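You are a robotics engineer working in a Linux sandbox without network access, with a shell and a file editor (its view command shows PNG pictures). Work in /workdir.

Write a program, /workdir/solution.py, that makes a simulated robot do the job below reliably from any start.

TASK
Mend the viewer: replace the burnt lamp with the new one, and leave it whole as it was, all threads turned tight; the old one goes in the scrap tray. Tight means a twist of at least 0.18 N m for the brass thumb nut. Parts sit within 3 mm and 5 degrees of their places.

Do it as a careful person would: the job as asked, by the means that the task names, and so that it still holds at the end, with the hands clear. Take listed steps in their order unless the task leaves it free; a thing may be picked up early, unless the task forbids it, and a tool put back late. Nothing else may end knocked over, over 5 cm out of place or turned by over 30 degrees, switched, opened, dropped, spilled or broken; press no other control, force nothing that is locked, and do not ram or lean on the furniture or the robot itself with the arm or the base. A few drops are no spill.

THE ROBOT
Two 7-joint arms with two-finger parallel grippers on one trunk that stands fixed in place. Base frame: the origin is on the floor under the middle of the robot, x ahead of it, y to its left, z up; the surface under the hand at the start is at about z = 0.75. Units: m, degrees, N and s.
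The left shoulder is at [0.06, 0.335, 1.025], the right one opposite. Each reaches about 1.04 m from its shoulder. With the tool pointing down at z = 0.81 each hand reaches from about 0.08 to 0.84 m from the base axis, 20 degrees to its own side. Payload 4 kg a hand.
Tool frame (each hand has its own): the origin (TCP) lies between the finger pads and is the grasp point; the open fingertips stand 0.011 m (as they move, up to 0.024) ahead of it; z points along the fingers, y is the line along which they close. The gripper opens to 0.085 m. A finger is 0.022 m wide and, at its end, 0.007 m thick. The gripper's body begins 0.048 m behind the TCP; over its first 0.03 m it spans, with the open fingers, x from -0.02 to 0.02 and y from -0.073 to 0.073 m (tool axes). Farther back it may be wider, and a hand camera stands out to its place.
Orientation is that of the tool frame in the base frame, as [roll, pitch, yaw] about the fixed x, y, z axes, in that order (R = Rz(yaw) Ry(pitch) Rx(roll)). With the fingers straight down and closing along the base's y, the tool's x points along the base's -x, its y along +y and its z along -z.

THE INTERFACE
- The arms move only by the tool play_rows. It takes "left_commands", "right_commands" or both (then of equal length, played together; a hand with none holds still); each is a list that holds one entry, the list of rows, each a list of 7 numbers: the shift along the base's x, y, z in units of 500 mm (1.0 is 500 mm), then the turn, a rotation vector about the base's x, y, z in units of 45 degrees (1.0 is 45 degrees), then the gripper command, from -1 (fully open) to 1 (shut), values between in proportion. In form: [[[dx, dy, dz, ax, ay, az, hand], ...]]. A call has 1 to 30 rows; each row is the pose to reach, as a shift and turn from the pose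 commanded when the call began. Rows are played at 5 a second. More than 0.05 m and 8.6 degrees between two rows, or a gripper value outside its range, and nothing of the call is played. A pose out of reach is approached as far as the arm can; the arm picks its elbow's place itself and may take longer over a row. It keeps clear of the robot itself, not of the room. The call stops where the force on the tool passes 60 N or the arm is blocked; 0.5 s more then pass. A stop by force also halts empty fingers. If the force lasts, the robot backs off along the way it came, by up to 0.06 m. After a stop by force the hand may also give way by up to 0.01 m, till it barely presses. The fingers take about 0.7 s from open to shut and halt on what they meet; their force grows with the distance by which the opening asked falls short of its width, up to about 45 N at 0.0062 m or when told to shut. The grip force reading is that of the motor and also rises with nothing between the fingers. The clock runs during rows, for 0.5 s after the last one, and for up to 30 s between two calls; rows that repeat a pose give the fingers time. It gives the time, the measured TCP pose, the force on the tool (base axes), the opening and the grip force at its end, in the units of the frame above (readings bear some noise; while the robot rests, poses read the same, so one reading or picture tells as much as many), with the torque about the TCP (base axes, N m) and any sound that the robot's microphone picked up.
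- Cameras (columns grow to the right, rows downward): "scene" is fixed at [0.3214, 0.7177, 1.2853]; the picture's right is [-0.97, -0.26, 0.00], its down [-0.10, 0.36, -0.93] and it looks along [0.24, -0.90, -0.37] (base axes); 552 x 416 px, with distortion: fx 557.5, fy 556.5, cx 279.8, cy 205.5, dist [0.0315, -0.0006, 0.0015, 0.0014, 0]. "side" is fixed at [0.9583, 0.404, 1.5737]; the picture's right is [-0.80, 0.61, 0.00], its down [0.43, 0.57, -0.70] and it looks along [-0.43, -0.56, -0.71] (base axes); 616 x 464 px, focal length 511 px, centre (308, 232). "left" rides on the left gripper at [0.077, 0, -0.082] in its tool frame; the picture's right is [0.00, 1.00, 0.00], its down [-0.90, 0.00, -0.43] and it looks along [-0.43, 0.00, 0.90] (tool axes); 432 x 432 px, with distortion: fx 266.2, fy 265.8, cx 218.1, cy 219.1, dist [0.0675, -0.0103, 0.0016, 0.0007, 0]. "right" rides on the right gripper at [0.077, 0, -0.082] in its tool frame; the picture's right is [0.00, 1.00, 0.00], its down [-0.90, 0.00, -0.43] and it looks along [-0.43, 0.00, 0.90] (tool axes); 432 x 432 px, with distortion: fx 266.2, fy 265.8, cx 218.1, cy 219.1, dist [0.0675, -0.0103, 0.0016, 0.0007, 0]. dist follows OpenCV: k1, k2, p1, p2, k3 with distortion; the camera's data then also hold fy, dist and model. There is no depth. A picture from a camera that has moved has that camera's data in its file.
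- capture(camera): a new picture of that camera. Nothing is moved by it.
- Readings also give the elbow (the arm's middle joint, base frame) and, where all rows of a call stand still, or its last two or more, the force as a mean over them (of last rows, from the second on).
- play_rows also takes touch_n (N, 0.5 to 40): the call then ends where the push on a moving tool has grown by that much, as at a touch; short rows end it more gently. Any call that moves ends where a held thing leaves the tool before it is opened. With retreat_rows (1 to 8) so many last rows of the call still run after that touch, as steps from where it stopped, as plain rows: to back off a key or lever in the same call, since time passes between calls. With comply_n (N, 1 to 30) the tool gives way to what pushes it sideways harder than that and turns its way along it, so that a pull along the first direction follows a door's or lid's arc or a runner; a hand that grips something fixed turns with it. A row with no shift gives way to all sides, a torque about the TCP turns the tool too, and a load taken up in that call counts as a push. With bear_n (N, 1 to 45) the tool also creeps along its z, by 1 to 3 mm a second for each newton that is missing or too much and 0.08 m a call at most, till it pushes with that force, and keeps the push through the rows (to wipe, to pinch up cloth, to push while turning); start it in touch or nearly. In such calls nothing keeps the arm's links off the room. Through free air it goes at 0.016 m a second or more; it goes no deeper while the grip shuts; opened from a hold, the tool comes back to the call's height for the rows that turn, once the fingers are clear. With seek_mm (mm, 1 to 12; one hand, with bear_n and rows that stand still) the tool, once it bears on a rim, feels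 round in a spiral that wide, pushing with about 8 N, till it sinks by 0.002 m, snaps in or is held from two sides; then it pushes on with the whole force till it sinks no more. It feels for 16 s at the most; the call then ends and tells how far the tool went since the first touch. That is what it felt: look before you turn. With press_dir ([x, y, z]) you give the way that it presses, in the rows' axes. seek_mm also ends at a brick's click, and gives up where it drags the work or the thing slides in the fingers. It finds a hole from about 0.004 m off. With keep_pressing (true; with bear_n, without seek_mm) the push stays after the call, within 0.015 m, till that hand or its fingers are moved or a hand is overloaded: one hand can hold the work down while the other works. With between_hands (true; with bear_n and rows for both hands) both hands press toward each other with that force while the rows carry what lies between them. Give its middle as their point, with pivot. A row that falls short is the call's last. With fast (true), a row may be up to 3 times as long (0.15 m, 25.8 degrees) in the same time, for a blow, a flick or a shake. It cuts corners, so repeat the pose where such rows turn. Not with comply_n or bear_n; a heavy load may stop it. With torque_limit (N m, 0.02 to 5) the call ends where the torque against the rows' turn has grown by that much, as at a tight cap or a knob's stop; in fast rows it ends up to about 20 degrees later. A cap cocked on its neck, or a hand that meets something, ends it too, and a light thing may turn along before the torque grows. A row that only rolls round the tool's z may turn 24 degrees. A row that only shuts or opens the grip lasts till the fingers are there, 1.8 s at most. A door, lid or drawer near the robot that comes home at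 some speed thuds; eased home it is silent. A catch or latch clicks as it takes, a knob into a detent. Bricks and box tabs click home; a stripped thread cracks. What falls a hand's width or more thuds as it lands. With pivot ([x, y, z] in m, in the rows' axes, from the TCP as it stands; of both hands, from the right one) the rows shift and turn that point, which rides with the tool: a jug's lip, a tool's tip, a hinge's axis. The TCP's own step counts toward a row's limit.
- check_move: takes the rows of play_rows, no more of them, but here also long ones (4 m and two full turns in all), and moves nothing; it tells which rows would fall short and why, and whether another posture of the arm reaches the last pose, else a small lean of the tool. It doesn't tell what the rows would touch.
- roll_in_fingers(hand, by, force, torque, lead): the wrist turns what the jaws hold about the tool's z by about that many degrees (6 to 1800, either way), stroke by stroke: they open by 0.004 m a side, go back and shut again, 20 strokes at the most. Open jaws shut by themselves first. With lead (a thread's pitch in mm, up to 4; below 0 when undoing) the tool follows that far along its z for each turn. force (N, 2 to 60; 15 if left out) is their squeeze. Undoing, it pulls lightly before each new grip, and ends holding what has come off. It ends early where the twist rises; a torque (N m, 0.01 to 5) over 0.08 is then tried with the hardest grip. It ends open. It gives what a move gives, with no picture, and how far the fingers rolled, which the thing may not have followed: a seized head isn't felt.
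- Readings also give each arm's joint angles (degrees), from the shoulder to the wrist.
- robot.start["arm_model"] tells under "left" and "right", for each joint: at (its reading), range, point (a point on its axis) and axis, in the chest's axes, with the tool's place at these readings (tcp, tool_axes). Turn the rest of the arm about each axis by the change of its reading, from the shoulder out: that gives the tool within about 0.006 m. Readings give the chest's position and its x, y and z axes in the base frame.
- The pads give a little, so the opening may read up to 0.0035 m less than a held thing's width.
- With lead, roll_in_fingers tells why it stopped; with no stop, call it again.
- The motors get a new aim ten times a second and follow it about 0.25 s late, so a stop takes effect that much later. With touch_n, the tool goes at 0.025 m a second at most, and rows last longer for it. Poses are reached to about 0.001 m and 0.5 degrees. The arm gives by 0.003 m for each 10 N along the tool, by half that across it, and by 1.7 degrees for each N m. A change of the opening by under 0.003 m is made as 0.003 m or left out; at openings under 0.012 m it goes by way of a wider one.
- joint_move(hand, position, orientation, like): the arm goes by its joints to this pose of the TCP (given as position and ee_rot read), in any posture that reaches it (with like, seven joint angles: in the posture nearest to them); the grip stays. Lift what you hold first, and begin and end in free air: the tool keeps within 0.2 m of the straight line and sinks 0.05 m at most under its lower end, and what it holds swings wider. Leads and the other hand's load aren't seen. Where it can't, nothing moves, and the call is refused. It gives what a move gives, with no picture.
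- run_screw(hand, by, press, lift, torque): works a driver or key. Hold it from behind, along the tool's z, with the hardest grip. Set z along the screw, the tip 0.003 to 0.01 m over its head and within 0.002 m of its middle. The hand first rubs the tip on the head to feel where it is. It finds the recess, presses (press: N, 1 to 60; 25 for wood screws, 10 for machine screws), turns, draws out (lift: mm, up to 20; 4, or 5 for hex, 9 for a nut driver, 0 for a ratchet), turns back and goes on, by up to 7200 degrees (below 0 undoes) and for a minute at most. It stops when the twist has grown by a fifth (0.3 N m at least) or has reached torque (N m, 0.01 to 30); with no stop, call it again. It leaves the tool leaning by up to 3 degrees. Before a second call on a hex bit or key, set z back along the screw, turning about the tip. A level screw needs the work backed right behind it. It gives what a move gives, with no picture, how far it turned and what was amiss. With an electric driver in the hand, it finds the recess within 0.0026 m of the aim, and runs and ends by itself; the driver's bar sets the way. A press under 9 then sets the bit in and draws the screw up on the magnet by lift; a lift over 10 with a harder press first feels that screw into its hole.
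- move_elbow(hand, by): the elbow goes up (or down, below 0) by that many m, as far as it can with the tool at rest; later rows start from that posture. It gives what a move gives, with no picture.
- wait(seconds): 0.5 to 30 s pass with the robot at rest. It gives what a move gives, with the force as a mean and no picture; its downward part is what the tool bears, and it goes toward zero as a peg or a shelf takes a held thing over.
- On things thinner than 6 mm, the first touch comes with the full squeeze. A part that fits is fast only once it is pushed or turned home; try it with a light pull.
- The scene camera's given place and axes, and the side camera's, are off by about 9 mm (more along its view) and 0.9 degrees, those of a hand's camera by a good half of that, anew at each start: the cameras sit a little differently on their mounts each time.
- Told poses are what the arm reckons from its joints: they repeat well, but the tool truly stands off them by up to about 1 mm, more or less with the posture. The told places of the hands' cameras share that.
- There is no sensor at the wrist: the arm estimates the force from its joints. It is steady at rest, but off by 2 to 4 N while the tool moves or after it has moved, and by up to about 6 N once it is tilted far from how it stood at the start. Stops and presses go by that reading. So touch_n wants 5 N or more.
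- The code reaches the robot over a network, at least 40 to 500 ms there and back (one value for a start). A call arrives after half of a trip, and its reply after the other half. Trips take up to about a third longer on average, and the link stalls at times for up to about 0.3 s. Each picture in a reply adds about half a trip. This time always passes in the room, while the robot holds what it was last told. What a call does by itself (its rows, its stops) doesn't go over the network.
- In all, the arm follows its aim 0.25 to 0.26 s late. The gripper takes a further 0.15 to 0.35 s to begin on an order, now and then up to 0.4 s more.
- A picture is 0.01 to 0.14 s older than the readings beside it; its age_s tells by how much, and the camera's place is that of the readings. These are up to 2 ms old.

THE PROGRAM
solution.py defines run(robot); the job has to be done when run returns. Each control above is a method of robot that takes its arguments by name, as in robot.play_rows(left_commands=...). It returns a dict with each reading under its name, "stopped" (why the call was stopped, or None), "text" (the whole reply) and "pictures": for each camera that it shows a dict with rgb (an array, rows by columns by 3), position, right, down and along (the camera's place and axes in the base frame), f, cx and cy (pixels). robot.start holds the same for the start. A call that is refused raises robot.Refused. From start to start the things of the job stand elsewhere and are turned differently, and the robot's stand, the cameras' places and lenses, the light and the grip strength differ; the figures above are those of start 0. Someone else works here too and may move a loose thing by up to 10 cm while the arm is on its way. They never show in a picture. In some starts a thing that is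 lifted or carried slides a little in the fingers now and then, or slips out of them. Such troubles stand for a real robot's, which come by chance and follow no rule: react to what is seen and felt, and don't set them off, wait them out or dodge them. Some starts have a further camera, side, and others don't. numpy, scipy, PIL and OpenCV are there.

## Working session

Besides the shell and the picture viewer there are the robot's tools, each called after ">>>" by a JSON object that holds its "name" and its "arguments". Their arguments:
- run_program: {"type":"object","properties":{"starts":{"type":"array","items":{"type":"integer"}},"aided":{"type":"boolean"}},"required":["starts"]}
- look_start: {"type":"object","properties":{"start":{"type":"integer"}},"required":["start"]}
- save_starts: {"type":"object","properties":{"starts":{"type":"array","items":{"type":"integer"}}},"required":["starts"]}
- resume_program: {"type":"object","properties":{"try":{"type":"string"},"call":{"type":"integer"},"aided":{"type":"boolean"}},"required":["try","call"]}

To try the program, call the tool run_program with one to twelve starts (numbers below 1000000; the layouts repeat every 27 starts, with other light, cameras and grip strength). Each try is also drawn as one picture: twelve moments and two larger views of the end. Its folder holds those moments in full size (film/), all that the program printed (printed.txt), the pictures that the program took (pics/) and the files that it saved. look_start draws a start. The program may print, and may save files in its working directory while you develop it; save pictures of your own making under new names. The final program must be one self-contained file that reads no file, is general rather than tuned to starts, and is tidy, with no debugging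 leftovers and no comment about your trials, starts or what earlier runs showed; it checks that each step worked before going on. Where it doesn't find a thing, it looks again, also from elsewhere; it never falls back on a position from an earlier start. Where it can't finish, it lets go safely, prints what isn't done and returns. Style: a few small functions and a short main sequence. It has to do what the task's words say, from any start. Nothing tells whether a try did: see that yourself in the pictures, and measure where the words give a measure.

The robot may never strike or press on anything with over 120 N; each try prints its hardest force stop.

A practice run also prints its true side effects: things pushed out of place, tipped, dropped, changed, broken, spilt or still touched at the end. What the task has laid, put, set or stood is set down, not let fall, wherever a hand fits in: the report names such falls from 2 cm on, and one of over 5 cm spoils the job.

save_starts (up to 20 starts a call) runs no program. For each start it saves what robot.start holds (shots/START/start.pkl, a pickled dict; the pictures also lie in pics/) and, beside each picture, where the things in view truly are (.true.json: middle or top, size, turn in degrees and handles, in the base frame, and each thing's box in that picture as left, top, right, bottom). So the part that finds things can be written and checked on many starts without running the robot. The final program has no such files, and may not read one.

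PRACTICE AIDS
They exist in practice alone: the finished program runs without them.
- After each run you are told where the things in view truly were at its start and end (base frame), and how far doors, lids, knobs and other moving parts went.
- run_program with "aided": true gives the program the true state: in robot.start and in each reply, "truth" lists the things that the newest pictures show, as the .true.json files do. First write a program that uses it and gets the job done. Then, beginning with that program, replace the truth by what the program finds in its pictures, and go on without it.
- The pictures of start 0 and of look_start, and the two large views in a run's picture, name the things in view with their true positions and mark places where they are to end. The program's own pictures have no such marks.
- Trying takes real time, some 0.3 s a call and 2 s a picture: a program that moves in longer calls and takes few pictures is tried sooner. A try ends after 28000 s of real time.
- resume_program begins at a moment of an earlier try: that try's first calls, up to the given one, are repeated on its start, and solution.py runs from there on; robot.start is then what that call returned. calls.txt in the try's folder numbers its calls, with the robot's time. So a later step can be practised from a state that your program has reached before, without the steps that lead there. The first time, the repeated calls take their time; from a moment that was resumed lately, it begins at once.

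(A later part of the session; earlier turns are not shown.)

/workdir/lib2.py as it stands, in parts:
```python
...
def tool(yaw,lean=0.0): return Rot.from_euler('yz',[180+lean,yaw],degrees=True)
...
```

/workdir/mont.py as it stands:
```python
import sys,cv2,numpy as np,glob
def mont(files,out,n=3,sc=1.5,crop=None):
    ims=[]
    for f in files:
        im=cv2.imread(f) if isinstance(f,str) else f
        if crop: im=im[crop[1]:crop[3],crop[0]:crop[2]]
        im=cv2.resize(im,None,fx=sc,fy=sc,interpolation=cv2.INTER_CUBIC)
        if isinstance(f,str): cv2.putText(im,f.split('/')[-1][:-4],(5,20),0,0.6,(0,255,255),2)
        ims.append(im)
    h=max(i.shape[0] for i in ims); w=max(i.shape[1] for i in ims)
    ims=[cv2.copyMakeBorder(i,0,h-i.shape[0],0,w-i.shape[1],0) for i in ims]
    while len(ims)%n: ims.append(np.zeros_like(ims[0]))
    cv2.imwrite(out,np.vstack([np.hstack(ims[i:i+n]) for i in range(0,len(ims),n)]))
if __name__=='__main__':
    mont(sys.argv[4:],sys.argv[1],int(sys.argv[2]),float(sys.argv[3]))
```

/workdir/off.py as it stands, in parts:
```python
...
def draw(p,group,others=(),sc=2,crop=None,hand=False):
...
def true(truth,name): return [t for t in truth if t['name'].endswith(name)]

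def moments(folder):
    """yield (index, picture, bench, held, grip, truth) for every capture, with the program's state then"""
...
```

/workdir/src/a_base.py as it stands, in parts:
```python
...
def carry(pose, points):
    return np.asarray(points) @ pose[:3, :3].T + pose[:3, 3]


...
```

```bash
cd /workdir && cat src/f_job.py
```

```text
# ---------------------------------------------------------------- the work

NUDGES = 0.001 * np.array([(0, 0, 0), (0, 0, 0), (1, 0, 0), (-1, 0, 0), (0, 1, 0), (0, -1, 0)])
TIGHT = 0.2    # N m


class Job:
    def __init__(self, robot):
        self.robot, self.arm, self.bench = robot, Arm(robot), Bench()
        self.held, self.grip = None, None

    def hold(self, part, grip=None):
        self.held, self.grip = part, grip
        self.arm.least_gap = part.kind.width - 0.008 if part else 0.0
        self.arm.steer_by(grip.tip if part else self.arm.tip)

    def travel(self, point, yaw, lean):
        """Go to the point, or as close above it as is safe, over whatever stands between."""
        arm, opening = self.arm, 0.0 if self.held else OPEN
        body = hull(fingers(arm.gap if self.held else OPEN) + HOUSING)
        if self.held:
            body = np.vstack([body, carry(self.grip.pose(self.held), hull(self.held.solids))])
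        heights = grown(self.bench.heights(self.held), 0.0175)
        path = [(arm.state(), arm.aim)] + arm.leg(arm.state(), 0.02 if self.held else 0.03, point=point, yaw=yaw, lean=lean, opening=opening)
        lacks = [0.022 - headroom(carry(pose, body), heights) for _, pose in path]
        levels = np.array([state['point'][2] for state, _ in path])
        safe = ndimage.maximum_filter1d(levels + lacks, 3)
        levels = np.maximum(levels, np.minimum(np.maximum.accumulate(safe), np.maximum.accumulate(safe[::-1])[::-1]))
        legs = [{**state, 'point': at(state['point'], level)} for (state, _), level in zip(path, levels)]
        if levels[0] > arm.point[2] + 0.003:
            arm.go(point=legs[0]['point'], step=0.012 if self.held else 0.025)
        arm.move(*legs[1:])

    # ------------------------------------------------------------ looking

    def picture(self):
        shot = self.robot.capture(camera='left')['pictures']['left']
        if self.held:
            self.held.pose = self.arm.pose @ self.grip.pose(self.held)
        return Picture(shot, self.arm.pose, self.arm.gap, self.bench.mount)

    def overview(self, *places):
        """Pictures from high above these places."""
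        pictures = []
        for place in sorted(places, key=lambda place: place[1], reverse=bool(self.arm.point[1] > 0)):
            point = at(place, 1.08)
            self.travel(point, heading(point - SHOULDER) / 2 + 180, 12.0)
            pictures.append(self.picture())
        return pictures

    def strip(self, x):
        return self.overview(*((x, y) for y in (0.22, 0.0, -0.22)))

    def views(self, point, yaws):
        pictures = []
        for yaw in sorted(yaws, reverse=bool(self.arm.yaw > np.mean(yaws))):
            self.travel(point, yaw, 0.0)
            pictures.append(self.picture())
        return pictures

    def confirm(self, picture, thing):
        """Fit a thing to a picture of where it should be. It counts as lost if it isn't there."""
        group, others = self.bench.scene(thing)
        poses = [member.pose for member in group]
        score = refine([picture], group, others, LEVEL, spans=(4, 3, 2) if group[0] is self.bench.base else (8, 5, 3, 2))
        culprit = group[0]
        if score > SURE and thing.seated:
            score, culprit = agreement([picture], [thing], self.bench.things(thing)), thing
        note_fit('confirm', thing, score, poses[group.index(thing)])  #D
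        if score < SURE:
            for member, pose in zip(group, poses):
                member.pose = pose
            culprit.lost, culprit.seated = True, False
            raise Failed(f'the {culprit.name} is not where it should be')

    def look_closely(self, thing):
        """Look at a guess from two sides and settle how the thing lies. True if it is there."""
        bench, place = self.bench, carry(thing.pose, hull(thing.solids)).mean(axis=0)
        support = carry(thing.pose, hull(thing.solids))[:, 2].min()
        point = place + (0.1 + thing.kind.size) * UP
        pictures = self.views(point, heading(point - SHOULDER) + np.array([135, 225]))
        group, others = bench.scene(thing)
        score, pose = bench.guesses(pictures, thing, [at(place, support)])[0]
        bench.put(thing, pose)
        if thing.seat is not None:
            score = refine(pictures, group, others, LOOSE, axes=frame(thing.waist())) * stands_out(pictures, thing)
            score = max(score, bench.try_seat(pictures, thing, score))
        note_fit('close', thing, score, pose)  #D
        return score > SURE

    def search(self, thing, pictures=None):
        """Find a thing anew: round its last place first, then all over the bench."""
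        bench, last = self.bench, thing.pose
        for x in (None, 0.54, 0.42, 0.64):
            pictures = self.strip(x) if x else pictures or self.overview(last[:3, 3])
            guesses = bench.guesses(pictures, thing, bench.patches(pictures, thing))
            if thing.seat is not None and last is not None and apart(last[:3, 3], bench.goal_pose(thing, SEAT)[:3, 3]) < 0.01:
                guesses.insert(0, (1, bench.goal_pose(thing, SEAT)))
            note('search', thing.name, x, [(round(score, 2), pose[:3, 3].round(3).tolist()) for score, pose in guesses])  #D
            for score, pose in guesses[:3]:
                bench.put(thing, pose)
                if score > 0.1 and self.look_closely(thing):
                    if last is not None and not thing.round and not thing.seated and thing.pose[:3, 0] @ last[:3, 0] < 0:
                        bench.put(thing, thing.pose @ frame(rot=spin(180)))
                    thing.lost = False
                    return
            bench.put(thing, last)
        raise Hopeless(f'the {thing.name} is not to be found')

    def survey(self):
        """Find the viewer, true up the camera on it, then find the tray, the new lamp and the free mat."""
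        bench, far = self.bench, []
        for x in (0.54, 0.62, 0.46):
            far += self.strip(x)
            for score, pose in bench.guesses(far[-3:], bench.base, bench.patches(far[-3:], bench.base))[:1]:
                bench.put(bench.base, pose)
                point = at(bench.base.place, TABLE + 0.225)
                yaws = np.array(yaws_at(point, heading(pose[:3, 0]) + np.arange(45, 360, 90)))
                close = self.views(point, np.clip(yaws, *(heading(point - SHOULDER) + np.array([30, 330]))))
                score = bench.calibrate(close, far)
                note_fit('calibrated', bench.base, score, pose); note(bench.mount)  #D
                if score > 0.45:
                    bench.note_free(close + far)
                    self.search(bench.tray, far)
                    self.search(bench.new_lamp, far)
                    return bench.note_free([])
                bench.mount[:] = np.eye(4)
        raise Hopeless('the viewer is not to be found')

    def check_hold(self, picture):
        """Measure how the held part sits in the fingers. Gives how far it has slid since the last look."""
        part, tool, old = self.held, self.arm.pose, self.grip
        axes, others, start = tool @ frame(old.tip), self.bench.scene(part)[1], part.pose
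        slack, tried = (0.003, 0.0005, 0.003, 0.005, 0.1, 0.005), []
        for pitch in (None, 0, 0.15, -0.15, 0.3, -0.3):
            part.pose = axes @ twist([0, 0, 0, 0, pitch or 0, 0]) @ np.linalg.inv(axes) @ start
            if pitch is not None:
                sweep([picture], [part], others, 0.009, 0.001, tool[:3, [0, 2]].T)
            tried.append((refine([picture], [part], others, slack, axes) + 0.05 * (pitch is None), part.pose))
        score, part.pose = max(tried, key=lambda pair: pair[0])
        self.hold(part, Grip(carry(np.linalg.inv(tool), part.waist()), cant_of(part, tool), old.side))
        note('hold', part.name, np.round([t[0] for t in tried], 2), ((self.grip.tip - old.tip) * 1e3).round(1), round(self.grip.cant - old.cant, 1)); note_fit('held', part, score, start)  #D
        if score < SURE:
            self.hold(part, old)
            raise Failed(f'the {part.name} sits badly in the fingers')
        return np.linalg.norm(self.grip.tip - old.tip) + 0.001 * abs(self.grip.cant - old.cant)

    # ------------------------------------------------------------ threads

    def swing(self, nut):
        """The yaws between which the hand can turn the nut and stay true to its axis."""
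        middle, lean = heading(nut.place - SHOULDER) + 180, nut_lean(nut, nut.pose)
        half = max([30] + [half for half in range(30, 136, 5)
                           if tool_pose(nut.waist(), middle + half, lean, pad_point(nut, lean))[1] < 3.2])
        return middle - half, middle + half

    def regrip(self, nut, yaw):
        """Let go of the nut, wind the hand to this yaw and grip it again."""
        arm, lean = self.arm, nut_lean(nut, nut.pose)
        self.hold(None)
        arm.go(opening=nut.kind.width + SLACK)
        arm.steer_by(pad_point(nut, lean))
        arm.move({'point': nut.waist() + (0.015 if lean else 0.003) * UP, 'lean': lean},
                 {'yaw': yaw, 'turn': 8 if lean else 23}, {}, {'point': nut.waist(), 'step': 0.008})
        self.close_on(nut, Grip(arm.tip, lean, 0))

    def turn(self, nut, yaw, pace, **options):
        """Turn the held nut to this yaw, following its thread. False if the turn was stopped."""
        arm, start = self.arm, self.arm.yaw

        def height(end):
            return np.clip(nut.seat[2, 3] + (end - start) / 360 * PITCH, NUT_DOWN, NUT_UP)

        point = arm.point + (height(yaw) - nut.seat[2, 3]) * UP
        done = arm.play([{'point': point, 'yaw': yaw, 'turn': min(pace, 6) if arm.lean else pace}], **options)
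        nut.seat[2, 3] = height(arm.yaw)
        self.bench.put(self.bench.base, self.bench.base.pose)
        return done

    def pulls_free(self):
        start = self.arm.point
        for lift in (0.004, 0.008):
            before = self.arm.height()
            self.arm.go(point=start + lift * UP)
            if self.arm.height() < before + 0.0028:
                self.arm.go(point=start)
                return False
        return True

    def unscrew(self, nut):
        low, high = self.swing(nut)
        for _ in range(int(3600 / (high - low))):
            self.turn(nut, high, 23)
            if nut.seat[2, 3] > NUT_UP - 0.0008 and self.pulls_free():
                nut.seat[2, 3] = NUT_UP
                return
            self.regrip(nut, low)
        raise Failed('the nut does not come off')

    def tighten(self, nut):
        """Run the nut down, then turn slowly till it has three times resisted the twist asked for."""
        (low, high), resisted = self.swing(nut), 0
        self.turn(nut, low, 8)
        for _ in range(int(4200 / (high - low)) + 6):
            self.regrip(nut, high)
            if nut.seat[2, 3] > NUT_DOWN + 0.0013:
                self.turn(nut, low, 23)
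                continue
            resisted = 0 if self.turn(nut, low, 6, torque_limit=TIGHT + 0.04) else resisted + 1
            note('tighten', resisted, round(high - self.arm.yaw))  #D
            if resisted == 3:
                nut.seat[2, 3] = NUT_DOWN
                return
        nut.seat[2, 3] = NUT_UP
        raise Failed('the nut does not tighten')

    # ------------------------------------------------------------ handling

    def close_on(self, part, grip):
        self.arm.go(opening=0.0)
        if abs(self.arm.gap - part.kind.width + 0.0005) > 0.004:
            part.lost, part.seated = True, False
            raise Failed(f'the fingers missed the {part.name}')
        self.hold(part, grip)

    def pick(self, part, goal):
        arm = self.arm
        yaw, lean, grip = Planner(self.bench, part, arm.yaw).taking(goal)
        arm.steer_by(grip.tip)
        self.travel(part.waist() + 0.06 * UP, yaw, lean)
        self.confirm(self.picture(), part)
        yaw, lean, grip = Planner(self.bench, part, arm.yaw).taking(goal)
        arm.steer_by(grip.tip)
        if abs(yaw - arm.yaw) > 10 or abs(lean - arm.lean) > 5:
            self.travel(part.waist() + 0.06 * UP, yaw, lean)
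        arm.go(point=at(part.waist(), arm.point[2]), yaw=yaw, lean=lean, opening=part.kind.width + SLACK)
        if not arm.lower(part.waist()):
            raise Failed(f'the fingers met something on the way to the {part.name}')
        self.close_on(part, grip)
        if part.name == 'nut' and part.seated:
            self.unscrew(part)
        part.seated = False

    def aim(self, pose, height):
        """Bring the held part upright over this pose, at a height above it."""
        part, arm = self.held, self.arm
        yaw = arm.yaw if part.round else arm.yaw + (heading(pose[:3, 0]) - self.grip.side - arm.yaw + 180) % 360 - 180
        point = part.waist(pose) + height * UP
        arm.go(point=at(point, max(point[2], arm.point[2])), yaw=yaw, lean=self.grip.lean())
        if arm.point[2] > point[2] + 0.001 and not arm.lower(point):
            raise Failed(f'the {part.name} met something on its way down')

    def insert(self, part):
        """Lower the held part onto its post or ring, feeling for the way in."""
        bench, arm = self.bench, self.arm
        mouth = (RING_TOP if part.round and not part.seat[0, 3] else POST_TOP) - part.seat[2, 3]
        self.aim(bench.goal_pose(part, SEAT), mouth + 0.008)
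        for nudge in NUDGES:
            picture = self.picture()
            self.check_hold(picture)
            self.confirm(picture, bench.base)
            seat = frame(nudge) @ bench.goal_pose(part, SEAT)
            self.aim(seat, mouth + 0.004)
            if part.name == 'nut':
                if arm.lower(part.waist(seat) - 0.0015 * UP, 0.0015) or arm.height() < part.waist(seat)[2] + 0.001:
                    return
            elif arm.lower(part.waist(seat) + (mouth - 0.005) * UP, 0.0015, 7) and self.check_hold(self.picture()) < 0.003:
                arm.lower(part.waist(seat))
                self.check_hold(self.picture())
                if part.place[2] < seat[2, 3] + 0.0025 and part.tilt() < 5:
                    return
            note('nudge', part.name)  #D
            arm.go(point=at(arm.point, part.waist(seat)[2] + mouth + 0.008), step=0.01)
        raise Failed(f'the {part.name} does not go into its place')

    def place(self, goal):
        part, bench, arm = self.held, self.bench, self.arm
        planner = Planner(bench, part, arm.yaw)
        if goal == ASIDE:
            pose, yaw = planner.parking(self.grip, arm.point)
        else:
            pose = bench.goal_pose(part, goal)
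            yaw = planner.landing(self.grip, pose, goal == SEAT)[1]
        self.travel(part.waist(pose), yaw, self.grip.lean())
        picture = self.picture()
        self.check_hold(picture)
        if goal != ASIDE:
            self.confirm(picture, bench.base if goal == SEAT else bench.tray)
        if goal == SEAT:
            self.insert(part)
            part.seated = True
            bench.put(bench.base, bench.base.pose)
            if part.name == 'nut':
                self.tighten(part)
        else:
            self.aim(pose if goal == ASIDE else bench.goal_pose(part, goal), 0)
            lying = Rot.from_matrix((arm.pose @ self.grip.pose(part))[:3, :3])
            part.pose = part.resting(carry(arm.pose @ self.grip.pose(part), hull(part.solids)).mean(axis=0), squared(lying), TABLE + TRAY_FLOOR * (goal == TRAY))
        self.let_go()
        self.travel(part.waist() + 0.06 * UP, arm.yaw, arm.lean)
        self.confirm(self.picture(), part)

    def let_go(self):
        self.hold(None)
        self.arm.go(opening=min(OPEN, max(self.arm.gap + SLACK, self.arm.opening)))

    def sort_out(self):
        """After a mishap: find what is lost, and set aside what is still in the hand."""
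        part = self.held
        if part and (part.seated or self.arm.gap < self.arm.least_gap):
            part.pose = self.arm.pose @ self.grip.pose(part)
            part.lost, part.seated = True, False
            self.hold(None)
        if not self.held and not self.arm.opening:
            self.let_go()
        for thing in self.bench.things():
            if thing.lost:
                self.search(thing)
        if self.held:
            self.place(ASIDE)

    def bring(self, part, goal):
        """Bring a part to its goal, starting over when something slips, jams or has been moved."""
        for _ in range(10):
            try:
                self.sort_out()
                if self.bench.has_arrived(part, goal):
                    return
                note('==', part.name, goal)  #D
                stage = goal if part.tilt() < 15 else ASIDE
                self.pick(part, stage)
                self.place(stage)
            except Failed as mishap:
                print(f'Starting over: {mishap}.')
                note('!! mishap', mishap)  #D
        raise Hopeless(f'the {part.name} could not be set {goal}')

    def withdraw(self):
        """Set down what the hand still holds and take the hand up and away."""
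        for step in (lambda: self.held and not self.held.seated and self.place(ASIDE), self.let_go,
                     lambda: self.travel(at(self.arm.point, max(1.06, self.arm.point[2])), self.arm.yaw, self.arm.lean)):
            try:
                step()
            except (Failed, self.robot.Refused) as mishap:
                print(f'While withdrawing: {mishap}.')


def run(robot):
    job = Job(robot)
    bench = job.bench
    stack = [bench.diffuser, bench.plate, *bench.sleeves, bench.bridge, *bench.nuts]
    steps = ([(part, ASIDE) for part in reversed(stack)] + [(bench.burnt_lamp, TRAY)]
             + [(part, SEAT) for part in [bench.new_lamp, *stack]])
    try:
        park_right_arm(robot)
        job.survey()
        while steps:
            job.bring(*steps[0])
            del steps[0]
    except (Failed, Hopeless, robot.Refused) as why:
        note(traceback.format_exc())  #D
        print(f'Stopped, because {why}. Not done:', ', '.join(f'{part.name} {goal}' for part, goal in steps))
    job.withdraw()
```

```bash
cd /workdir && cat src/z_dev.py off.py lg.sh build.py t5.py; ls runs runs/013_start27
```

```text
# ---------------------------------------------------------------- development only
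import pickle, traceback, time
np.set_printoptions(suppress=True,precision=4,linewidth=250)
LOG=open('log.txt','w'); DEV={'truth':None,'t':0}
def note(*a): print(*a,file=LOG,flush=True)
def note_move(s,rep,legs,options):
    extra=' | '.join(l for l in rep['text'].split('\n') if not l.startswith(('t:','left_','right_','chest','left joints','right joints','stops so far')))[:260]
    note('  m t%.1f %s y%.0f l%.1f e%.1f err %s r%s F%s gap %.4f %s %s'%(rep['t'],s.point,s.yaw,s.lean,tool_pose(s.point,s.yaw,s.lean,s.tip)[1],np.round((s.pose-s.aim)[:3,3]*1e3,1),np.round(turn_between(s.aim,s.pose),1),np.array(rep['left_force']),s.gap,options or '',extra))
def note_fit(tag,thing,score,before):
    top=max(s.high for s in thing.solids); c=carry(thing.pose,UP*(0.003 if thing.name=='tray' else top/2)); err=''
    ts=[t for t in DEV['truth'] or [] if t['name'].endswith(thing.name.split()[-1]) and ('top' if thing.name=='tray' else 'centre') in t]
    if ts:
        t=min(ts,key=lambda t:np.linalg.norm(c-t.get('centre',t.get('top')))); err='err %s tilt %s dyaw %.1f'%(np.round((c-t.get('centre',t.get('top')))*1e3,1),t.get('tilt'),0 if thing.round else (heading(thing.pose[:3,0])-t['yaw']+90)%180-90)
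    note('FIT',tag,thing.name,'%.2f'%score,thing.place,'tilt %.1f'%thing.tilt(),'moved',np.round((thing.place-before[:3,3])*1e3,1),err)
class Recorder:
    def __init__(s,robot):
        s.robot,s.start,s.Refused,s.calls,s.n=robot,robot.start,robot.Refused,[],0; s.keep('start',{},robot.start)
    def keep(s,name,kw,rep):
        r=dict(rep); DEV['t']=rep.get('t',DEV['t'])
        if name=='capture': DEV['truth']=rep.get('truth')
        if r.get('pictures'):
            r['pictures']={c:{**p,'rgb':cv2.imencode('.png',p['rgb'])[1].tobytes()} for c,p in r['pictures'].items()}
            if name=='capture':
                s.n+=1; note('  pic',s.n-1,'call',len(s.calls))
                j=DEV.get('job')
                if j: r['state']=dict(mount=j.bench.mount.copy(),things=[(t.pose,t.seated,t.lost,None if t.seat is None else t.seat.copy()) for t in (j.bench.base,j.bench.tray,*j.bench.parts)],held=j.held and j.bench.parts.index(j.held),grip=j.grip and tuple(j.grip),free=np.packbits(j.bench.free))
        with open('calls.pkl','ab') as f: pickle.dump((name,kw,r),f)
        s.calls.append(name)
    def __getattr__(s,name):
        def call(**kw):
            rep=getattr(s.robot,name)(**kw); s.keep(name,kw,rep); return rep
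        return call
_run=run; _init=Job.__init__
def _new(self,robot): _init(self,robot); DEV['job']=self
Job.__init__=_new
def run(robot):
    try: _run(Recorder(robot)); note('END t',DEV['t'])
    except Exception: note(traceback.format_exc()); print('CRASH')
"""offline helpers"""
import json,cv2,numpy as np,glob,os,re
from mont import mont
G={'note':lambda *a:None,'note_move':lambda *a:None}
def loadsrc(names=None):
    src=''.join(open(f).read() for f in sorted(glob.glob('/workdir/src/[a-y]_*.py')))
    exec(compile(src,'src','exec'),G); return G
loadsrc(); globals().update(G)
np.set_printoptions(suppress=True,precision=4,linewidth=200)
NOM=None
def shot(path):
    d=json.load(open(path[:-4]+'.json')); d['rgb']=cv2.imread(path)[...,::-1].copy(); return d
def tool_of(d):
    cam=frame(d['position'],Rot.from_matrix(np.column_stack([d['right'],d['down'],d['along']])))
    a=np.arctan2(0.077,0.16); m=np.column_stack([[0,1,0],[-np.cos(a),0,-np.sin(a)],[-np.sin(a),0,np.cos(a)]])
    return cam@np.linalg.inv(frame([0.077,0,-0.082],Rot.from_matrix(m)))
def pic(path,gap,mount):
    d=shot(path); p=Picture(d,tool_of(d),gap,mount); p.rgb=d['rgb']; return p
def draw(p,group,others=(),sc=2,crop=None,hand=False):
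    im=cv2.resize(p.rgb[...,::-1],None,fx=sc,fy=sc,interpolation=cv2.INTER_CUBIC)
    im=(255*(im/255.)**0.75).astype(np.uint8)
    pts,_=p.edges(list(group),list(others)); px=(p.project(pts)+0.5)*sc-0.5
    for q in px: cv2.circle(im,tuple(int(v*16) for v in q),16,(0,0,255),-1,cv2.LINE_AA,4)
    if hand:
        for s in p.hand.solids:
            for q in (p.project(carry(p.hand.pose,s.edges(np.array([1,0,0.]))[0]))+0.5)*sc: cv2.circle(im,tuple(int(v) for v in q),1,(255,0,255),-1)
    if crop:
        c=px.mean(0).astype(int) if len(px) else np.array(im.shape[:2])//2; im=cv2.getRectSubPix(im,(crop,crop),tuple(map(float,c)))
    return im
def viewer(x,y,yaw,names=('diffuser','plate','sleeve','bridge','nut')):
    b=Thing('base',pose=frame([x,y,TABLE],spin(yaw))); g=[b]
    for n,s in [('burnt lamp',(0,0,.022)),('diffuser',(0,0,.022)),('plate',(0,0,.058)),('sleeve',(.07,0,.07)),('sleeve',(-.07,0,.07)),('bridge',(0,0,.12)),('nut',(.07,0,.132)),('nut',(-.07,0,.132))]:
        if n in names: t=Thing(n,s); t.pose=b.pose@t.seat; g.append(t)
    return g

import pickle
def calls(folder):
    out=[]
    with open(folder+'/calls.pkl','rb') as f:
        while True:
            try: out.append(pickle.load(f))
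            except EOFError: break
    return out
def decode(p):
    p=dict(p); p['rgb']=cv2.imdecode(np.frombuffer(p['rgb'],np.uint8),1); return p
def pose_of(r): return frame(r['left_position'], Rot.from_euler('xyz', r['left_ee_rot'], degrees=True))
def pictures_of(folder,mount,which=None):
    cs=calls(folder); last=cs[0][2]; out=[]; k=0
    for n,kw,r in cs:
        if 'left_position' in r: last=r
        if n=='capture':
            if which is None or k in which:
                s=decode(r['pictures']['left']); p=Picture(s,pose_of(last),last['left_finger_gap'],mount); p.rgb=s['rgb']; p.truth=r.get('truth'); out.append(p)
            k+=1
    return out
def true(truth,name): return [t for t in truth if t['name'].endswith(name)]

def moments(folder):
    """yield (index, picture, bench, held, grip, truth) for every capture, with the program's state then"""
    cs=calls(folder); last=cs[0][2]; k=-1
    for n,kw,r in cs:
        if 'left_position' in r: last=r
        if n!='capture': continue
        k+=1; st=r['state']
        def make(r=r,last=last,st=st):
            b=Bench(); b.mount[:]=st['mount']; b.free=np.unpackbits(st['free']).reshape(CELLS).astype(bool)
            for t,(pose,seated,lost,seat) in zip((b.base,b.tray,*b.parts),st['things']): t.pose,t.seated,t.lost,t.seat=pose,seated,lost,seat
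            s=decode(r['pictures']['left']); p=Picture(s,pose_of(last),last['left_finger_gap'],b.mount); p.rgb=s['rgb']; p.truth=r.get('truth'); p.tool=pose_of(last); p.gap=last['left_finger_gap']
            held=None if st['held'] is None else b.parts[st['held']]; grip=st['grip'] and Grip(*st['grip'])
            if held: held.pose=p.tool@grip.pose(held)
            return p,b,held,grip
        yield k,st,make
#!/bin/bash
# lg.sh folder [from-pattern]: compact log without moves
grep -v '^  m \|^plan\|^ *\[\|^  pic' runs/$1/log.txt | cut -c1-${W:-170} | sed 's/  */ /g'
import glob,sys,re
src=''.join(open(f).read() for f in sorted(glob.glob('/workdir/src/[a-y]_*.py')))
if 'final' in sys.argv:
    src=''.join(l for l in src.splitlines(True) if not l.rstrip().endswith('#D'))
else:
    for a in sys.argv[1:]: src+=open(a).read()
    src+=open('/workdir/src/z_dev.py').read()
compile(src,'s','exec'); open('/workdir/solution.py','w').write(src); print(len(src.splitlines()),'lines')
from off import *
ims=[]; seen=set()
for k,st,make in moments('runs/013_start53'):
    if st['held'] is None: continue
    p,b,held,grip=make()
    if held.name in seen: continue
    seen.add(held.name)
    if held.name in('plate','bridge'): continue
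    ims.append(draw(p,[held],[],4.5 if held.name!='diffuser' else 3,crop=540))
    if held.name=='new lamp':
        im=cv2.resize(p.rgb[...,::-1],None,fx=4.5,fy=4.5,interpolation=cv2.INTER_CUBIC); ims.append(cv2.getRectSubPix(im,(540,540),tuple(map(float,p.project(held.waist())*4.5))))
mont(ims,'v/a.png',3,1.0)
runs:
003_start0
004_start0
005_start1
005_start14
005_start21
005_start4
005_start5
005_start8
006_start10
006_start12
006_start7
007_start10
008_start1
008_start10
008_start12
008_start13
008_start16
008_start17
008_start18
008_start22
008_start4
008_start5
008_start6
008_start7
009_start1
009_start12
009_start13
009_start16
009_start17
009_start18
009_start4
009_start7
010_start13
011_start13
011_start24
011_start31
011_start4
011_start40
011_start5
011_start58
012_start27
012_start29
012_start31
012_start32
012_start34
012_start37
012_start40
012_start42
012_start45
012_start48
012_start51
012_start53
013_start27
013_start31
013_start53

runs/013_start27:
calls.pkl
calls.txt
film
film.png
log.txt
pics
printed.txt
solution.py
```

```bash
cd /workdir && W=200 ./lg.sh 013_start53 | tail -62
```

```text
FIT confirm base 0.50 [ 0.5973 -0.0586 0.75 ] tilt 0.0 moved [-0.3 0.4 0. ] err [-0.7 0.4 -0.5] tilt 0 dyaw -0.4
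nudge new lamp
hold new lamp [0.76 0.65 0.71 0.66 0.61 0.63] [ 0.3 0.4 -0.3] 0.1
FIT held new lamp 0.76 [ 0.5987 -0.059 0.7854] tilt 0.4 moved [-0.1 -0.5 0.3] err [-1.3 0.9 -1.6] tilt 5 dyaw 0.0
FIT confirm base 0.54 [ 0.5973 -0.059 0.75 ] tilt 0.0 moved [ 0. -0.4 0. ] err [-0.7 0. -0.5] tilt 0 dyaw -0.3
hold new lamp [0.83 0.77 0.78 0.66 0.56 0.65] [-0.7 -0.3 0.4] 0.2
FIT held new lamp 0.83 [ 0.5962 -0.0576 0.772 ] tilt 0.7 moved [-0.4 0.7 -0.4] err [-1.7 1.3 -2. ] tilt 5 dyaw 0.0
hold new lamp [0.84 0.79 0.75 0.68 0.57 0.71] [-0.3 0.2 0.5] 0.1
FIT held new lamp 0.84 [ 0.5961 -0.0576 0.7712] tilt 0.9 moved [-0.4 -0. -0.6] err [-1.8 1.2 -1.8] tilt 4 dyaw 0.0
FIT confirm new lamp 0.76 [ 0.5976 -0.059 0.772 ] tilt 0.0 moved [ 0.3 -0. 0. ] err [-0.4 1. 0. ] tilt 0 dyaw 0.0
== diffuser into its place
FIT confirm diffuser 0.84 [ 0.3755 -0.0662 0.75 ] tilt 0.0 moved [-0.1 -0.3 0. ] err [-0.5 0.8 0. ] tilt 0 dyaw 0.0
hold diffuser [0.69 0.64 0.66 0.66 0.64 0.44] [-0.1 -0. -0.4] 0.1
FIT held diffuser 0.69 [ 0.5974 -0.0587 0.8749] tilt 0.4 moved [-0.1 0.1 0.4] err [-0.5 0.2 -0.1] tilt 0 dyaw 0.0
FIT confirm base 0.61 [ 0.5981 -0.0585 0.75 ] tilt 0.0 moved [0.5 0.5 0. ] err [ 0.1 0.5 -0.5] tilt 0 dyaw -0.1
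hold diffuser [0.78 0.73 0.69 0.69 0.7 0.47] [ 0.3 -0.1 -0.5] 0.1
FIT held diffuser 0.78 [ 0.5985 -0.0586 0.7861] tilt 0.4 moved [ 0.2 -0.2 0.5] err [-0.4 0.3 0.1] tilt 0 dyaw 0.0
FIT confirm base 0.60 [ 0.5971 -0.059 0.75 ] tilt 0.0 moved [-1. -0.6 0. ] err [-0.9 -0. -0.5] tilt 0 dyaw -0.3
hold diffuser [0.8 0.75 0.71 0.67 0.39 0.46] [-0.2 0.1 0.6] 0.1
FIT held diffuser 0.80 [ 0.5975 -0.059 0.7723] tilt 0.5 moved [-0.3 0. -0.6] err [-0.4 0.9 0.3] tilt 0 dyaw 0.0
hold diffuser [0.81 0.76 0.71 0.62 0.33 0.46] [ 0.1 -0. -0.1] -0.0
FIT held diffuser 0.81 [ 0.5976 -0.059 0.7725] tilt 0.5 moved [ 0.1 -0.1 0.1] err [-0.3 0.9 0.5] tilt 0 dyaw 0.0
FIT confirm diffuser 0.83 [ 0.5973 -0.0591 0.772 ] tilt 0.0 moved [ 0.3 -0. 0. ] err [-0.7 0.9 0. ] tilt 0 dyaw 0.0
== plate into its place
FIT confirm plate 0.65 [0.4511 0.2057 0.75 ] tilt 0.0 moved [0.2 0.4 0. ] err [-0.9 1.7 0. ] tilt 0 dyaw 0.2
hold plate [0.69 0.64 0.42 0.5 0.23 0.39] [ 0.6 0.5 -1.2] -0.1
FIT held plate 0.69 [ 0.5966 -0.06 0.9131] tilt 0.2 moved [-0.5 -0.6 1.2] err [-0.4 0. 0.1] tilt 0 dyaw -0.3
FIT confirm base 0.00 [ 0.5973 -0.0591 0.75 ] tilt 0.0 moved [0. 0. 0.] err [-0.7 -0.1 -0.5] tilt 0 dyaw -0.4
!! mishap the base is not where it should be
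search base None [(np.float64(0.1), [0.721, 0.037, 0.75])]
search base 0.54 [(np.float64(0.38), [0.597, -0.058, 0.75])]
FIT close base 0.06 [ 0.5263 -0.1289 0.75 ] tilt 0.0 moved [0. 0. 0.] err [-71.7 -69.9 -0.5] tilt 0 dyaw 9.6
!! mishap the part slipped out of the fingers
search base None [(np.float64(0.83), [0.598, -0.059, 0.75])]
FIT close base 0.68 [ 0.5975 -0.0589 0.75 ] tilt 0.0 moved [0. 0. 0.] err [-0.5 0.1 -0.5] tilt 0 dyaw -0.3
search plate None [(np.float64(0.17), [0.415, 0.019, 0.75]), (np.float64(0.03), [0.633, -0.029, 0.75])]
FIT close plate 0.06 [0.4195 0.058 0.7477] tilt 1.9 moved [-2. 1.6 -2.3] err [-16.7 27.1 -21.3] tilt 90 dyaw 3.1
search plate 0.54 [(np.float64(0.16), [0.715, -0.02, 0.75]), (np.float64(0.15), [0.787, -0.297, 0.75]), (np.float64(0.13), [0.811, -0.173, 0.75]), (np.float64(0.13), [0.576, 0.525, 0.75]), (np.float64
FIT close plate 0.08 [0.7251 0.0271 0.7512] tilt 6.1 moved [ 0.6 -0.5 1.2] err [288.5 -3.8 -17.9] tilt 90 dyaw -67.9
FIT close plate 0.12 [ 0.7778 -0.2978 0.7499] tilt 10.3 moved [ 1.1 0.6 -0.1] err [ 340.8 -328.4 -19.2] tilt 90 dyaw -38.6
FIT close plate 0.11 [ 0.8044 -0.1737 0.7506] tilt 1.3 moved [ 2. -0.4 0.6] err [ 368.4 -204.6 -18.4] tilt 90 dyaw 61.8
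search plate 0.42 [(np.float64(0.33), [0.729, -0.078, 0.75]), (np.float64(0.14), [0.662, 0.009, 0.75]), (np.float64(0.08), [0.428, 0.041, 0.75]), (np.float64(0.07), [0.577, 0.48, 0.75]), (np.float64(0
FIT close plate 0.08 [ 0.7372 -0.0944 0.7496] tilt 5.1 moved [ 0.8 0.4 -0.4] err [ 300.7 -125.5 -19.5] tilt 90 dyaw -26.7
FIT close plate 0.15 [ 0.713 -0.0126 0.7488] tilt 17.3 moved [ 3.7 1.2 -1.2] err [275.3 -43.9 -20.5] tilt 90 dyaw -38.1
search plate 0.64 [(np.float64(0.15), [0.521, 0.521, 0.75]), (np.float64(0.13), [0.646, -0.077, 0.75]), (np.float64(0.09), [0.775, -0.017, 0.75]), (np.float64(0.09), [0.821, -0.294, 0.75]), (np.float6
FIT close plate 0.11 [0.5648 0.5687 0.7503] tilt 0.6 moved [ 0.6 -0. 0.3] err [128.9 537.7 -18.7] tilt 90 dyaw 72.9
FIT close plate 0.09 [ 0.6929 -0.0464 0.7519] tilt 4.4 moved [-1. 0.3 1.9] err [257.2 -77.8 -17.1] tilt 90 dyaw 73.0
Traceback (most recent call last):
 File "solution.py", line 1157, in run
 job.bring(*steps[0])
 ~~~~~~~~~^^^^^^^^^^^
 File "solution.py", line 1125, in bring
 self.sort_out()
 ~~~~~~~~~~~~~^^
 File "solution.py", line 1117, in sort_out
 self.search(thing)
 ~~~~~~~~~~~^^^^^^^
 File "solution.py", line 907, in search
 raise Hopeless(f'the {thing.name} is not to be found')
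<run_path>.Hopeless: the plate is not to be found

END t 710.3
```

View /workdir/runs/013_start53/film.png

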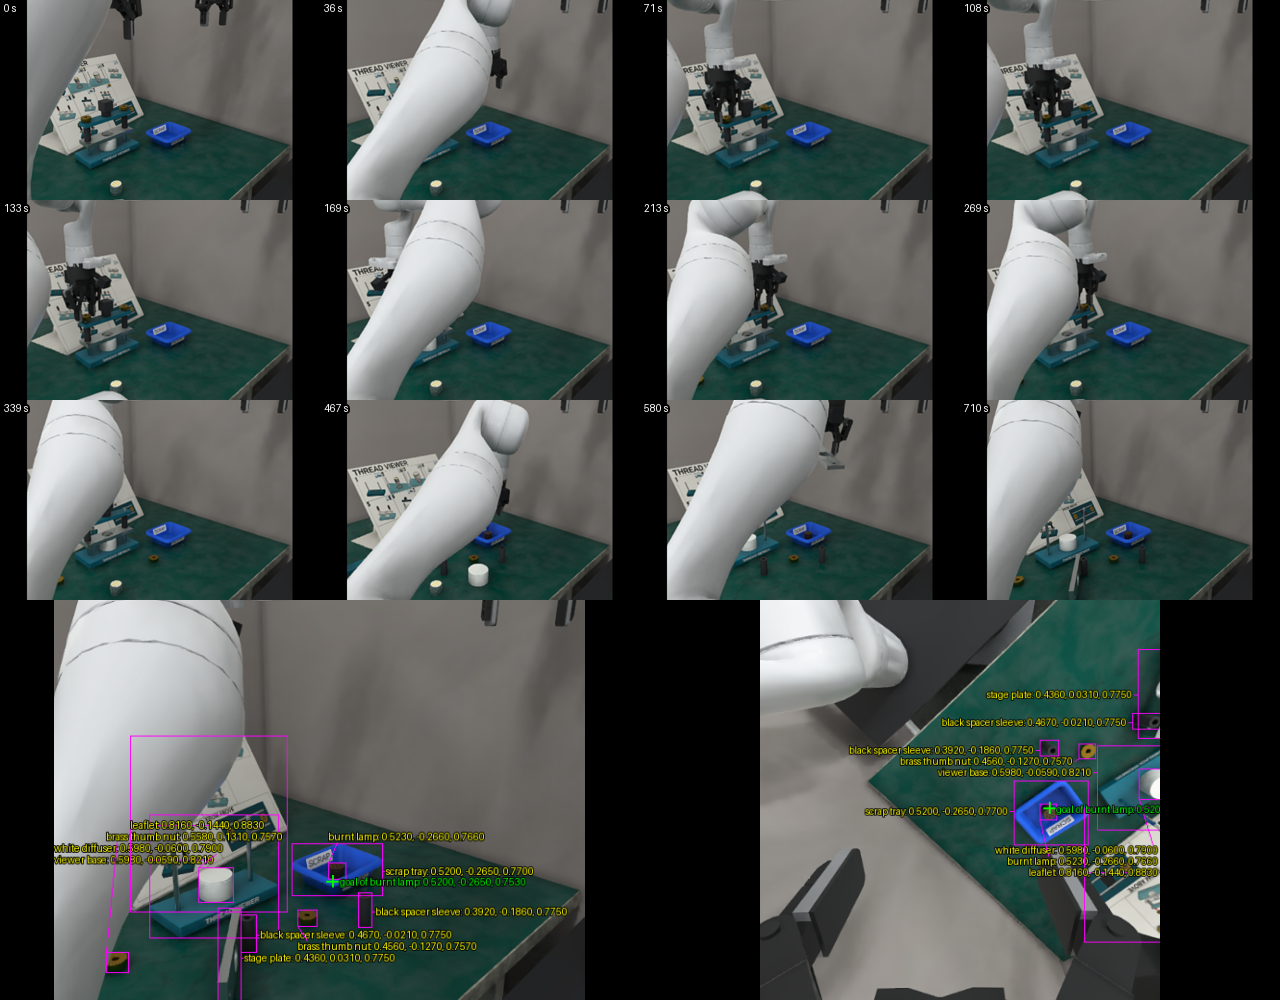

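```bash
cd /workdir && for s in 53 27; do echo == $s; grep -n -B9 -m1 'slipped out' runs/013_start$s/log.txt | cut -c1-260; done; cat runs/013_start53/printed.txt | cut -c1-300; grep -c . runs/013_start27/log.txt
```

```text
== 53
419-  pic 58 call 295
420-  m t575.2 [ 0.5974 -0.0585  0.9721] y99 l0.0 e0.0 err [ 1.  -0.2  0.6] r[ 0.1 -0.4  0.1] F[ 0.4  0.4 -3.9] gap 0.0499  
421-  pic 59 call 297
422-FIT close base 0.06 [ 0.5263 -0.1289  0.75  ] tilt 0.0 moved [0. 0. 0.] err [-71.7 -69.9  -0.5] tilt 0 dyaw 9.6
423-  m t579.6 [ 0.42 -0.22  1.08] y151 l12.0 e0.0 err [ 0.5  0.2 -0.7] r[ 0.2 -0.2 -0.1] F[ 1.2  0.1 -3.7] gap 0.0499  
424-  pic 60 call 299
425-  m t582.5 [0.42 0.   1.08] y159 l12.0 e0.0 err [0.6 0.7 0.1] r[0.1 0.2 0.1] F[ 0.  -1.2 -4.9] gap 0.0499  
426-  pic 61 call 301
427-  m t583.9 [0.42 0.22 1.08] y171 l12.0 e0.0 err [   1.1 -135.     0.6] r[-0.  -0.1 -7.8] F[ 0.7 -2.2 -2.1] gap 0.0365  heard: thud | stopped in row 5 (left hand): the held thing left the tool; the commanded pose is now the measured one
428:!! mishap the part slipped out of the fingers
== 27
396-FIT close base 0.10 [0.4836 0.0282 0.75  ] tilt 0.0 moved [0. 0. 0.] err [ 1.6 38.2 -0.5] tilt 0 dyaw 28.3
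397-  m t563.6 [ 0.8625 -0.113   0.9721] y106 l0.0 e42.7 err [ 0.4  0.3 -1.1] r[0.1 0.1 0.1] F[ 2.5  0.9 -2.2] gap 0.0499  
398-  pic 57 call 288
399-  m t567.1 [ 0.8625 -0.113   0.9721] y196 l0.0 e42.7 err [-0.1  0.1 -1.1] r[ 0.1  0.1 -0.2] F[ 1.9 -0.6 -3.3] gap 0.0499  
400-  pic 58 call 290
401-FIT close base 0.14 [ 0.8678 -0.0878  0.75  ] tilt 0.0 moved [0. 0. 0.] err [385.8 -77.8  -0.5] tilt 0 dyaw -29.3
402-  m t573.6 [ 0.42 -0.22  1.08] y151 l12.0 e0.0 err [ 0.5  0.9 -1.1] r[-0.1  0.2  0.3] F[ 2.1  0.7 -2.4] gap 0.0499  
403-  pic 59 call 292
404-  m t576.5 [0.42 0.   1.08] y159 l12.0 e0.0 err [  0.1 -15.2  -1.3] r[-0.   0.  -0.4] F[ 1.3 -1.5 -0.8] gap 0.0268  heard: thud | stopped in row 11 (left hand): the held thing left the tool; the commanded pose is now the measured one
405:!! mishap the part slipped out of the fingers
Starting over: the base is not where it should be.
Starting over: the part slipped out of the fingers.
Stopped, because the plate is not to be found. Not done: plate into its place, sleeve into its place, sleeve into its place, bridge into its place, nut into its place, nut into its place
444
```

```bash
cd /workdir && awk '/slipped out/{f=1} f' runs/013_start27/log.txt | grep -v '^ *\[' | cut -c1-230 | sed 's/  */ /g' | head -70 | tail -52
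```

```text
!! mishap the part slipped out of the fingers
 m t578.1 [ 0.4201 -0.0152 1.0787] y158 l12.0 e0.0 err [ 0. -0.2 -0.2] r[ 0.1 -0. -0.1] F[ 1.4 -1.3 -0.8] gap 0.0411 heard: thud
 m t579.1 [ 0.4201 -0.0152 1.1182] y158 l12.0 e0.0 err [ 0.4 -0. 0.3] r[ 0.1 -0. -0.1] F[ 1.5 -0.1 -0.5] gap 0.0411 
 m t580.8 [ 0.4834 -0.0102 1.1182] y160 l12.0 e0.0 err [ 0.2 -0. 0.1] r[-0.1 -0.1 0.1] F[ 0.3 0.6 -0.5] gap 0.0851 
 pic 60 call 297
search base None [(np.float64(0.86), [0.484, -0.01, 0.75])]
 m t583.2 [ 0.484 -0.0097 1.1164] y186 l0.0 e0.0 err [0.1 0.4 0.1] r[0.2 0. 0. ] F[ 2.8 -0.3 -0.5] gap 0.0851 
 pic 61 call 299
 m t586.5 [ 0.484 -0.0097 1.1159] y96 l0.0 e0.0 err [-0. 0.5 -0.1] r[ 0. -0.1 0.1] F[ 0.4 -1.4 0.2] gap 0.0851 
 pic 62 call 301
FIT close base 0.86 [ 0.4835 -0.0103 0.75 ] tilt 0.0 moved [0. 0. 0.] err [ 1.5 -0.3 -0.5] tilt 0 dyaw 0.4
 m t589.9 [ 0.4211 -0.0156 1.1182] y158 l12.0 e0.0 err [-0.1 0.5 -0.1] r[0. 0. 0.4] F[ 0.3 -1.6 1.9] gap 0.0851 
 pic 63 call 303
search plate None [(np.float64(0.3), [0.231, -0.317, 0.75]), (np.float64(0.17), [0.276, 0.254, 0.75]), (np.float64(0.12), [0.238, 0.102, 0.75]), (np.float64(0.12), [0.445, -0.005, 0.75]), (np.float64(0.08), [0.208, -0.124, 0.75])]
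 m t599.0 [ 0.2311 -0.3169 0.901 ] y150 l0.0 e0.0 err [ 67.3 108.1 77.7] r[-2.2 -3.9 2.8] F[ 0.6 -0.1 -1.4] gap 0.0851 left hand out of reach, approached as far as the arm can: row 10 (row 10: the arm would meet the other arm
!! mishap the arm was stopped
 m t599.8 [ 0.2311 -0.3169 1.08 ] y142 l12.0 e0.2 err [ 69.5 106.4 -101.1] r[ 4.1 6.4 10.2] F[ 0.7 -0.2 -1.3] gap 0.0851 left hand out of reach, approached as far as the arm can: row 1 (row 1: the arm would meet the other a
!! mishap the arm was stopped
 m t600.8 [ 0.2311 -0.3169 1.08 ] y142 l12.0 e0.2 err [ 68.2 104.2 -99.5] r[ 3.7 5.5 10.2] F[ 0.8 -1.5 -1.7] gap 0.0851 left hand out of reach, approached as far as the arm can: row 2 (row 2: the arm would meet the other arm;
!! mishap the arm was stopped
 m t601.6 [ 0.2311 -0.3169 1.08 ] y142 l12.0 e0.2 err [ 68.2 104.2 -99.3] r[ 3.7 5.5 10.2] F[ 0.8 -1.5 -1.8] gap 0.0851 left hand out of reach, approached as far as the arm can: row 1 (row 1: the arm would meet the other arm;
!! mishap the arm was stopped
 m t602.8 [ 0.2311 -0.3169 1.08 ] y142 l12.0 e0.2 err [ 65.8 101.5 -96. ] r[3. 4.5 9.7] F[ 0.9 0.1 -0.6] gap 0.0851 left hand out of reach, approached as far as the arm can: row 2 (row 2: the arm would meet the other arm; sh
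!! mishap the arm was stopped
 m t603.6 [ 0.2311 -0.3169 1.08 ] y142 l12.0 e0.2 err [ 65.8 101.6 -96.3] r[3.1 4.6 9.7] F[ 0.8 0. -0.6] gap 0.0851 left hand out of reach, approached as far as the arm can: row 1 (row 1: the arm would meet the other arm; sh
!! mishap the arm was stopped
 m t604.6 [ 0.2311 -0.3169 1.08 ] y142 l12.0 e0.2 err [ 63.5 99. -93.5] r[2.4 3.6 9.2] F[ 2.9 0. -1.1] gap 0.0851 left hand out of reach, approached as far as the arm can: row 2 (row 2: the arm would meet the other arm; sh
!! mishap the arm was stopped
 m t605.6 [ 0.2311 -0.3169 1.08 ] y142 l12.0 e0.2 err [ 63.6 99. -93.9] r[2.4 3.7 9.2] F[ 2.9 -0.2 -1.2] gap 0.0851 left hand out of reach, approached as far as the arm can: row 2 (row 2: the arm would meet the other arm; sh
!! mishap the arm was stopped
Traceback (most recent call last):
 File "solution.py", line 1157, in run
 job.bring(*steps[0])
 ~~~~~~~~~^^^^^^^^^^^
 File "solution.py", line 1135, in bring
 raise Hopeless(f'the {part.name} could not be set {goal}')
<run_path>.Hopeless: the plate could not be set into its place

 m t607.3 [ 0.294 -0.2171 0.9859] y152 l7.5 e0.0 err [-0.2 -0.2 0.2] r[-0.1 -0.1 0. ] F[-0.4 -1.1 -1.1] gap 0.0851 
 m t608.2 [ 0.294 -0.2171 1.06 ] y152 l7.5 e0.0 err [ -0. -0.1 -73.9] r[-0.1 -0.1 0.1] F[-0.3 -1.1 -1.1] gap 0.0851 left hand out of reach, approached as far as the arm can: row 1 (row 1: the arm would meet the other arm; 
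END t 608.2
```

```bash
cd /workdir && cat > t7.py <<'E'
from off import *
ims=[]
for run in ('013_start53','013_start27','013_start31'):
    print(run)
    for k,st,make in moments('runs/'+run):
        if st['held']!=3: continue
        p,b,held,grip=make()
        t=true(p.truth,'plate')
        if t:
            c=carry(np.linalg.inv(p.tool),t[0]['centre']); print(k,(c*1e3).round(1),t[0].get('tilt'),'%.4f'%p.gap, p.tool[:3,3].round(3))
        if run=='013_start53' and k in (52,53,54,58,61): ims.append(draw(p,[held],[],1.25))
mont(ims,'v/a.png',3,1.0)
E
python3 t7.py
```

```text
013_start53
27 [ 0.1 -0.1 17.7] 0 0.0499 [0.45  0.204 0.796]
53 [ 0.6  0.1 16.3] 0 0.0499 [ 0.597 -0.06   0.935]
54 [ 0.3 -0.2 24.4] 12 0.0499 [ 0.594 -0.058  1.095]
55 [ 0.3  0.2 23.1] 20 0.0499 [ 0.536 -0.216  1.095]
56 [-0.2 -0.4 23.3] 12 0.0499 [0.536 0.002 1.095]
57 [ 0.1 -0.2 23.1] 12 0.0499 [0.536 0.221 1.095]
58 [-0.8  0.5 22.9] 0 0.0499 [ 0.598 -0.058  0.987]
59 [-0.1 -0.  23.9] 0 0.0499 [ 0.599 -0.058  0.988]
60 [ 0.2  0.1 23.6] 12 0.0499 [ 0.418 -0.218  1.094]
61 [ 0.2 -0.3 23.3] 12 0.0499 [0.417 0.002 1.095]
013_start27
27 [-1.3  0.8 16.2] 0 0.0499 [0.63  0.205 0.803]
48 [-1.7  1.  16.4] 0 0.0499 [ 0.484 -0.01   0.935]
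49 [-1.   0.6 16.7] 12 0.0499 [ 0.481 -0.01   1.092]
50 [-1.7  0.6 16.7] 0 0.0499 [0.482 0.095 0.985]
51 [-0.6  0.6 16.9] 0 0.0499 [0.481 0.095 0.985]
52 [-1.2  0.3 16.7] 12 0.0499 [0.538 0.221 1.093]
53 [-1.5  0.9 16.6] 12 0.0499 [0.537 0.    1.093]
54 [-1.2  0.2 16.4] 20 0.0499 [ 0.536 -0.217  1.092]
55 [-1.3 -0.3 17.1] 0 0.0499 [ 0.483 -0.01   0.985]
56 [-0.7  0.8 16.8] 0 0.0499 [ 0.484 -0.011  0.985]
57 [-1.   0.7 18.6] 42 0.0499 [ 0.855 -0.108  0.982]
58 [-1.5 -0.3 19.9] 42 0.0499 [ 0.854 -0.108  0.982]
59 [-1.5  1.  18.7] 12 0.0499 [ 0.418 -0.218  1.093]
013_start31
27 [-0.2 -0.1 17.9] 0 0.0499 [0.615 0.235 0.796]
81 [-0.1 -0.4 17.4] 2 0.0499 [ 0.663 -0.019  0.936]
82 [-0.1  0.1 16.8] 14 0.0499 [ 0.659 -0.019  1.095]
83 [ 0.6 -0.  17. ] 35 0.0499 [ 0.839 -0.047  0.984]
84 [ 0.4  0.1 16.9] 35 0.0499 [ 0.838 -0.046  0.984]
85 [-0.1 -0.3 17.2] 20 0.0499 [ 0.535 -0.216  1.094]
86 [ 0.1  0.1 16.7] 12 0.0499 [0.537 0.001 1.095]
87 [-0.6  0.7 19.8] 12 0.0499 [0.536 0.221 1.096]
88 [-0.6  0.3 20.5] 5 0.0499 [ 0.661 -0.02   0.987]
89 [-0.7 -0.4 20.4] 5 0.0499 [ 0.661 -0.019  0.987]
90 [-0.9 -0.  20.9] 12 0.0499 [ 0.417 -0.218  1.096]
91 [-1.   0.1 20.6] 12 0.0499 [0.416 0.001 1.095]
92 [-0.2  0.5 19.7] 12 0.0499 [0.416 0.221 1.095]
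93 [-0.  -0.7 20.2] 5 0.0499 [ 0.662 -0.019  0.988]
94 [-0.9 -0.  20.9] 5 0.0499 [ 0.663 -0.017  0.987]
95 [-0.4 -0.4 20.1] 30 0.0499 [ 0.633 -0.215  1.093]
96 [-0.7 -0.  20.5] 12 0.0499 [0.636 0.001 1.095]
97 [-0.4 -0.1 20.5] 12 0.0499 [0.636 0.221 1.095]
98 [-0.8  0.2 20.2] 5 0.0499 [ 0.661 -0.019  0.987]
99 [-0.2  0.2 21. ] 5 0.0499 [ 0.662 -0.018  0.988]
100 [-0.3  0.6 20.2] 1 0.0499 [0.659 0.235 0.795]
```

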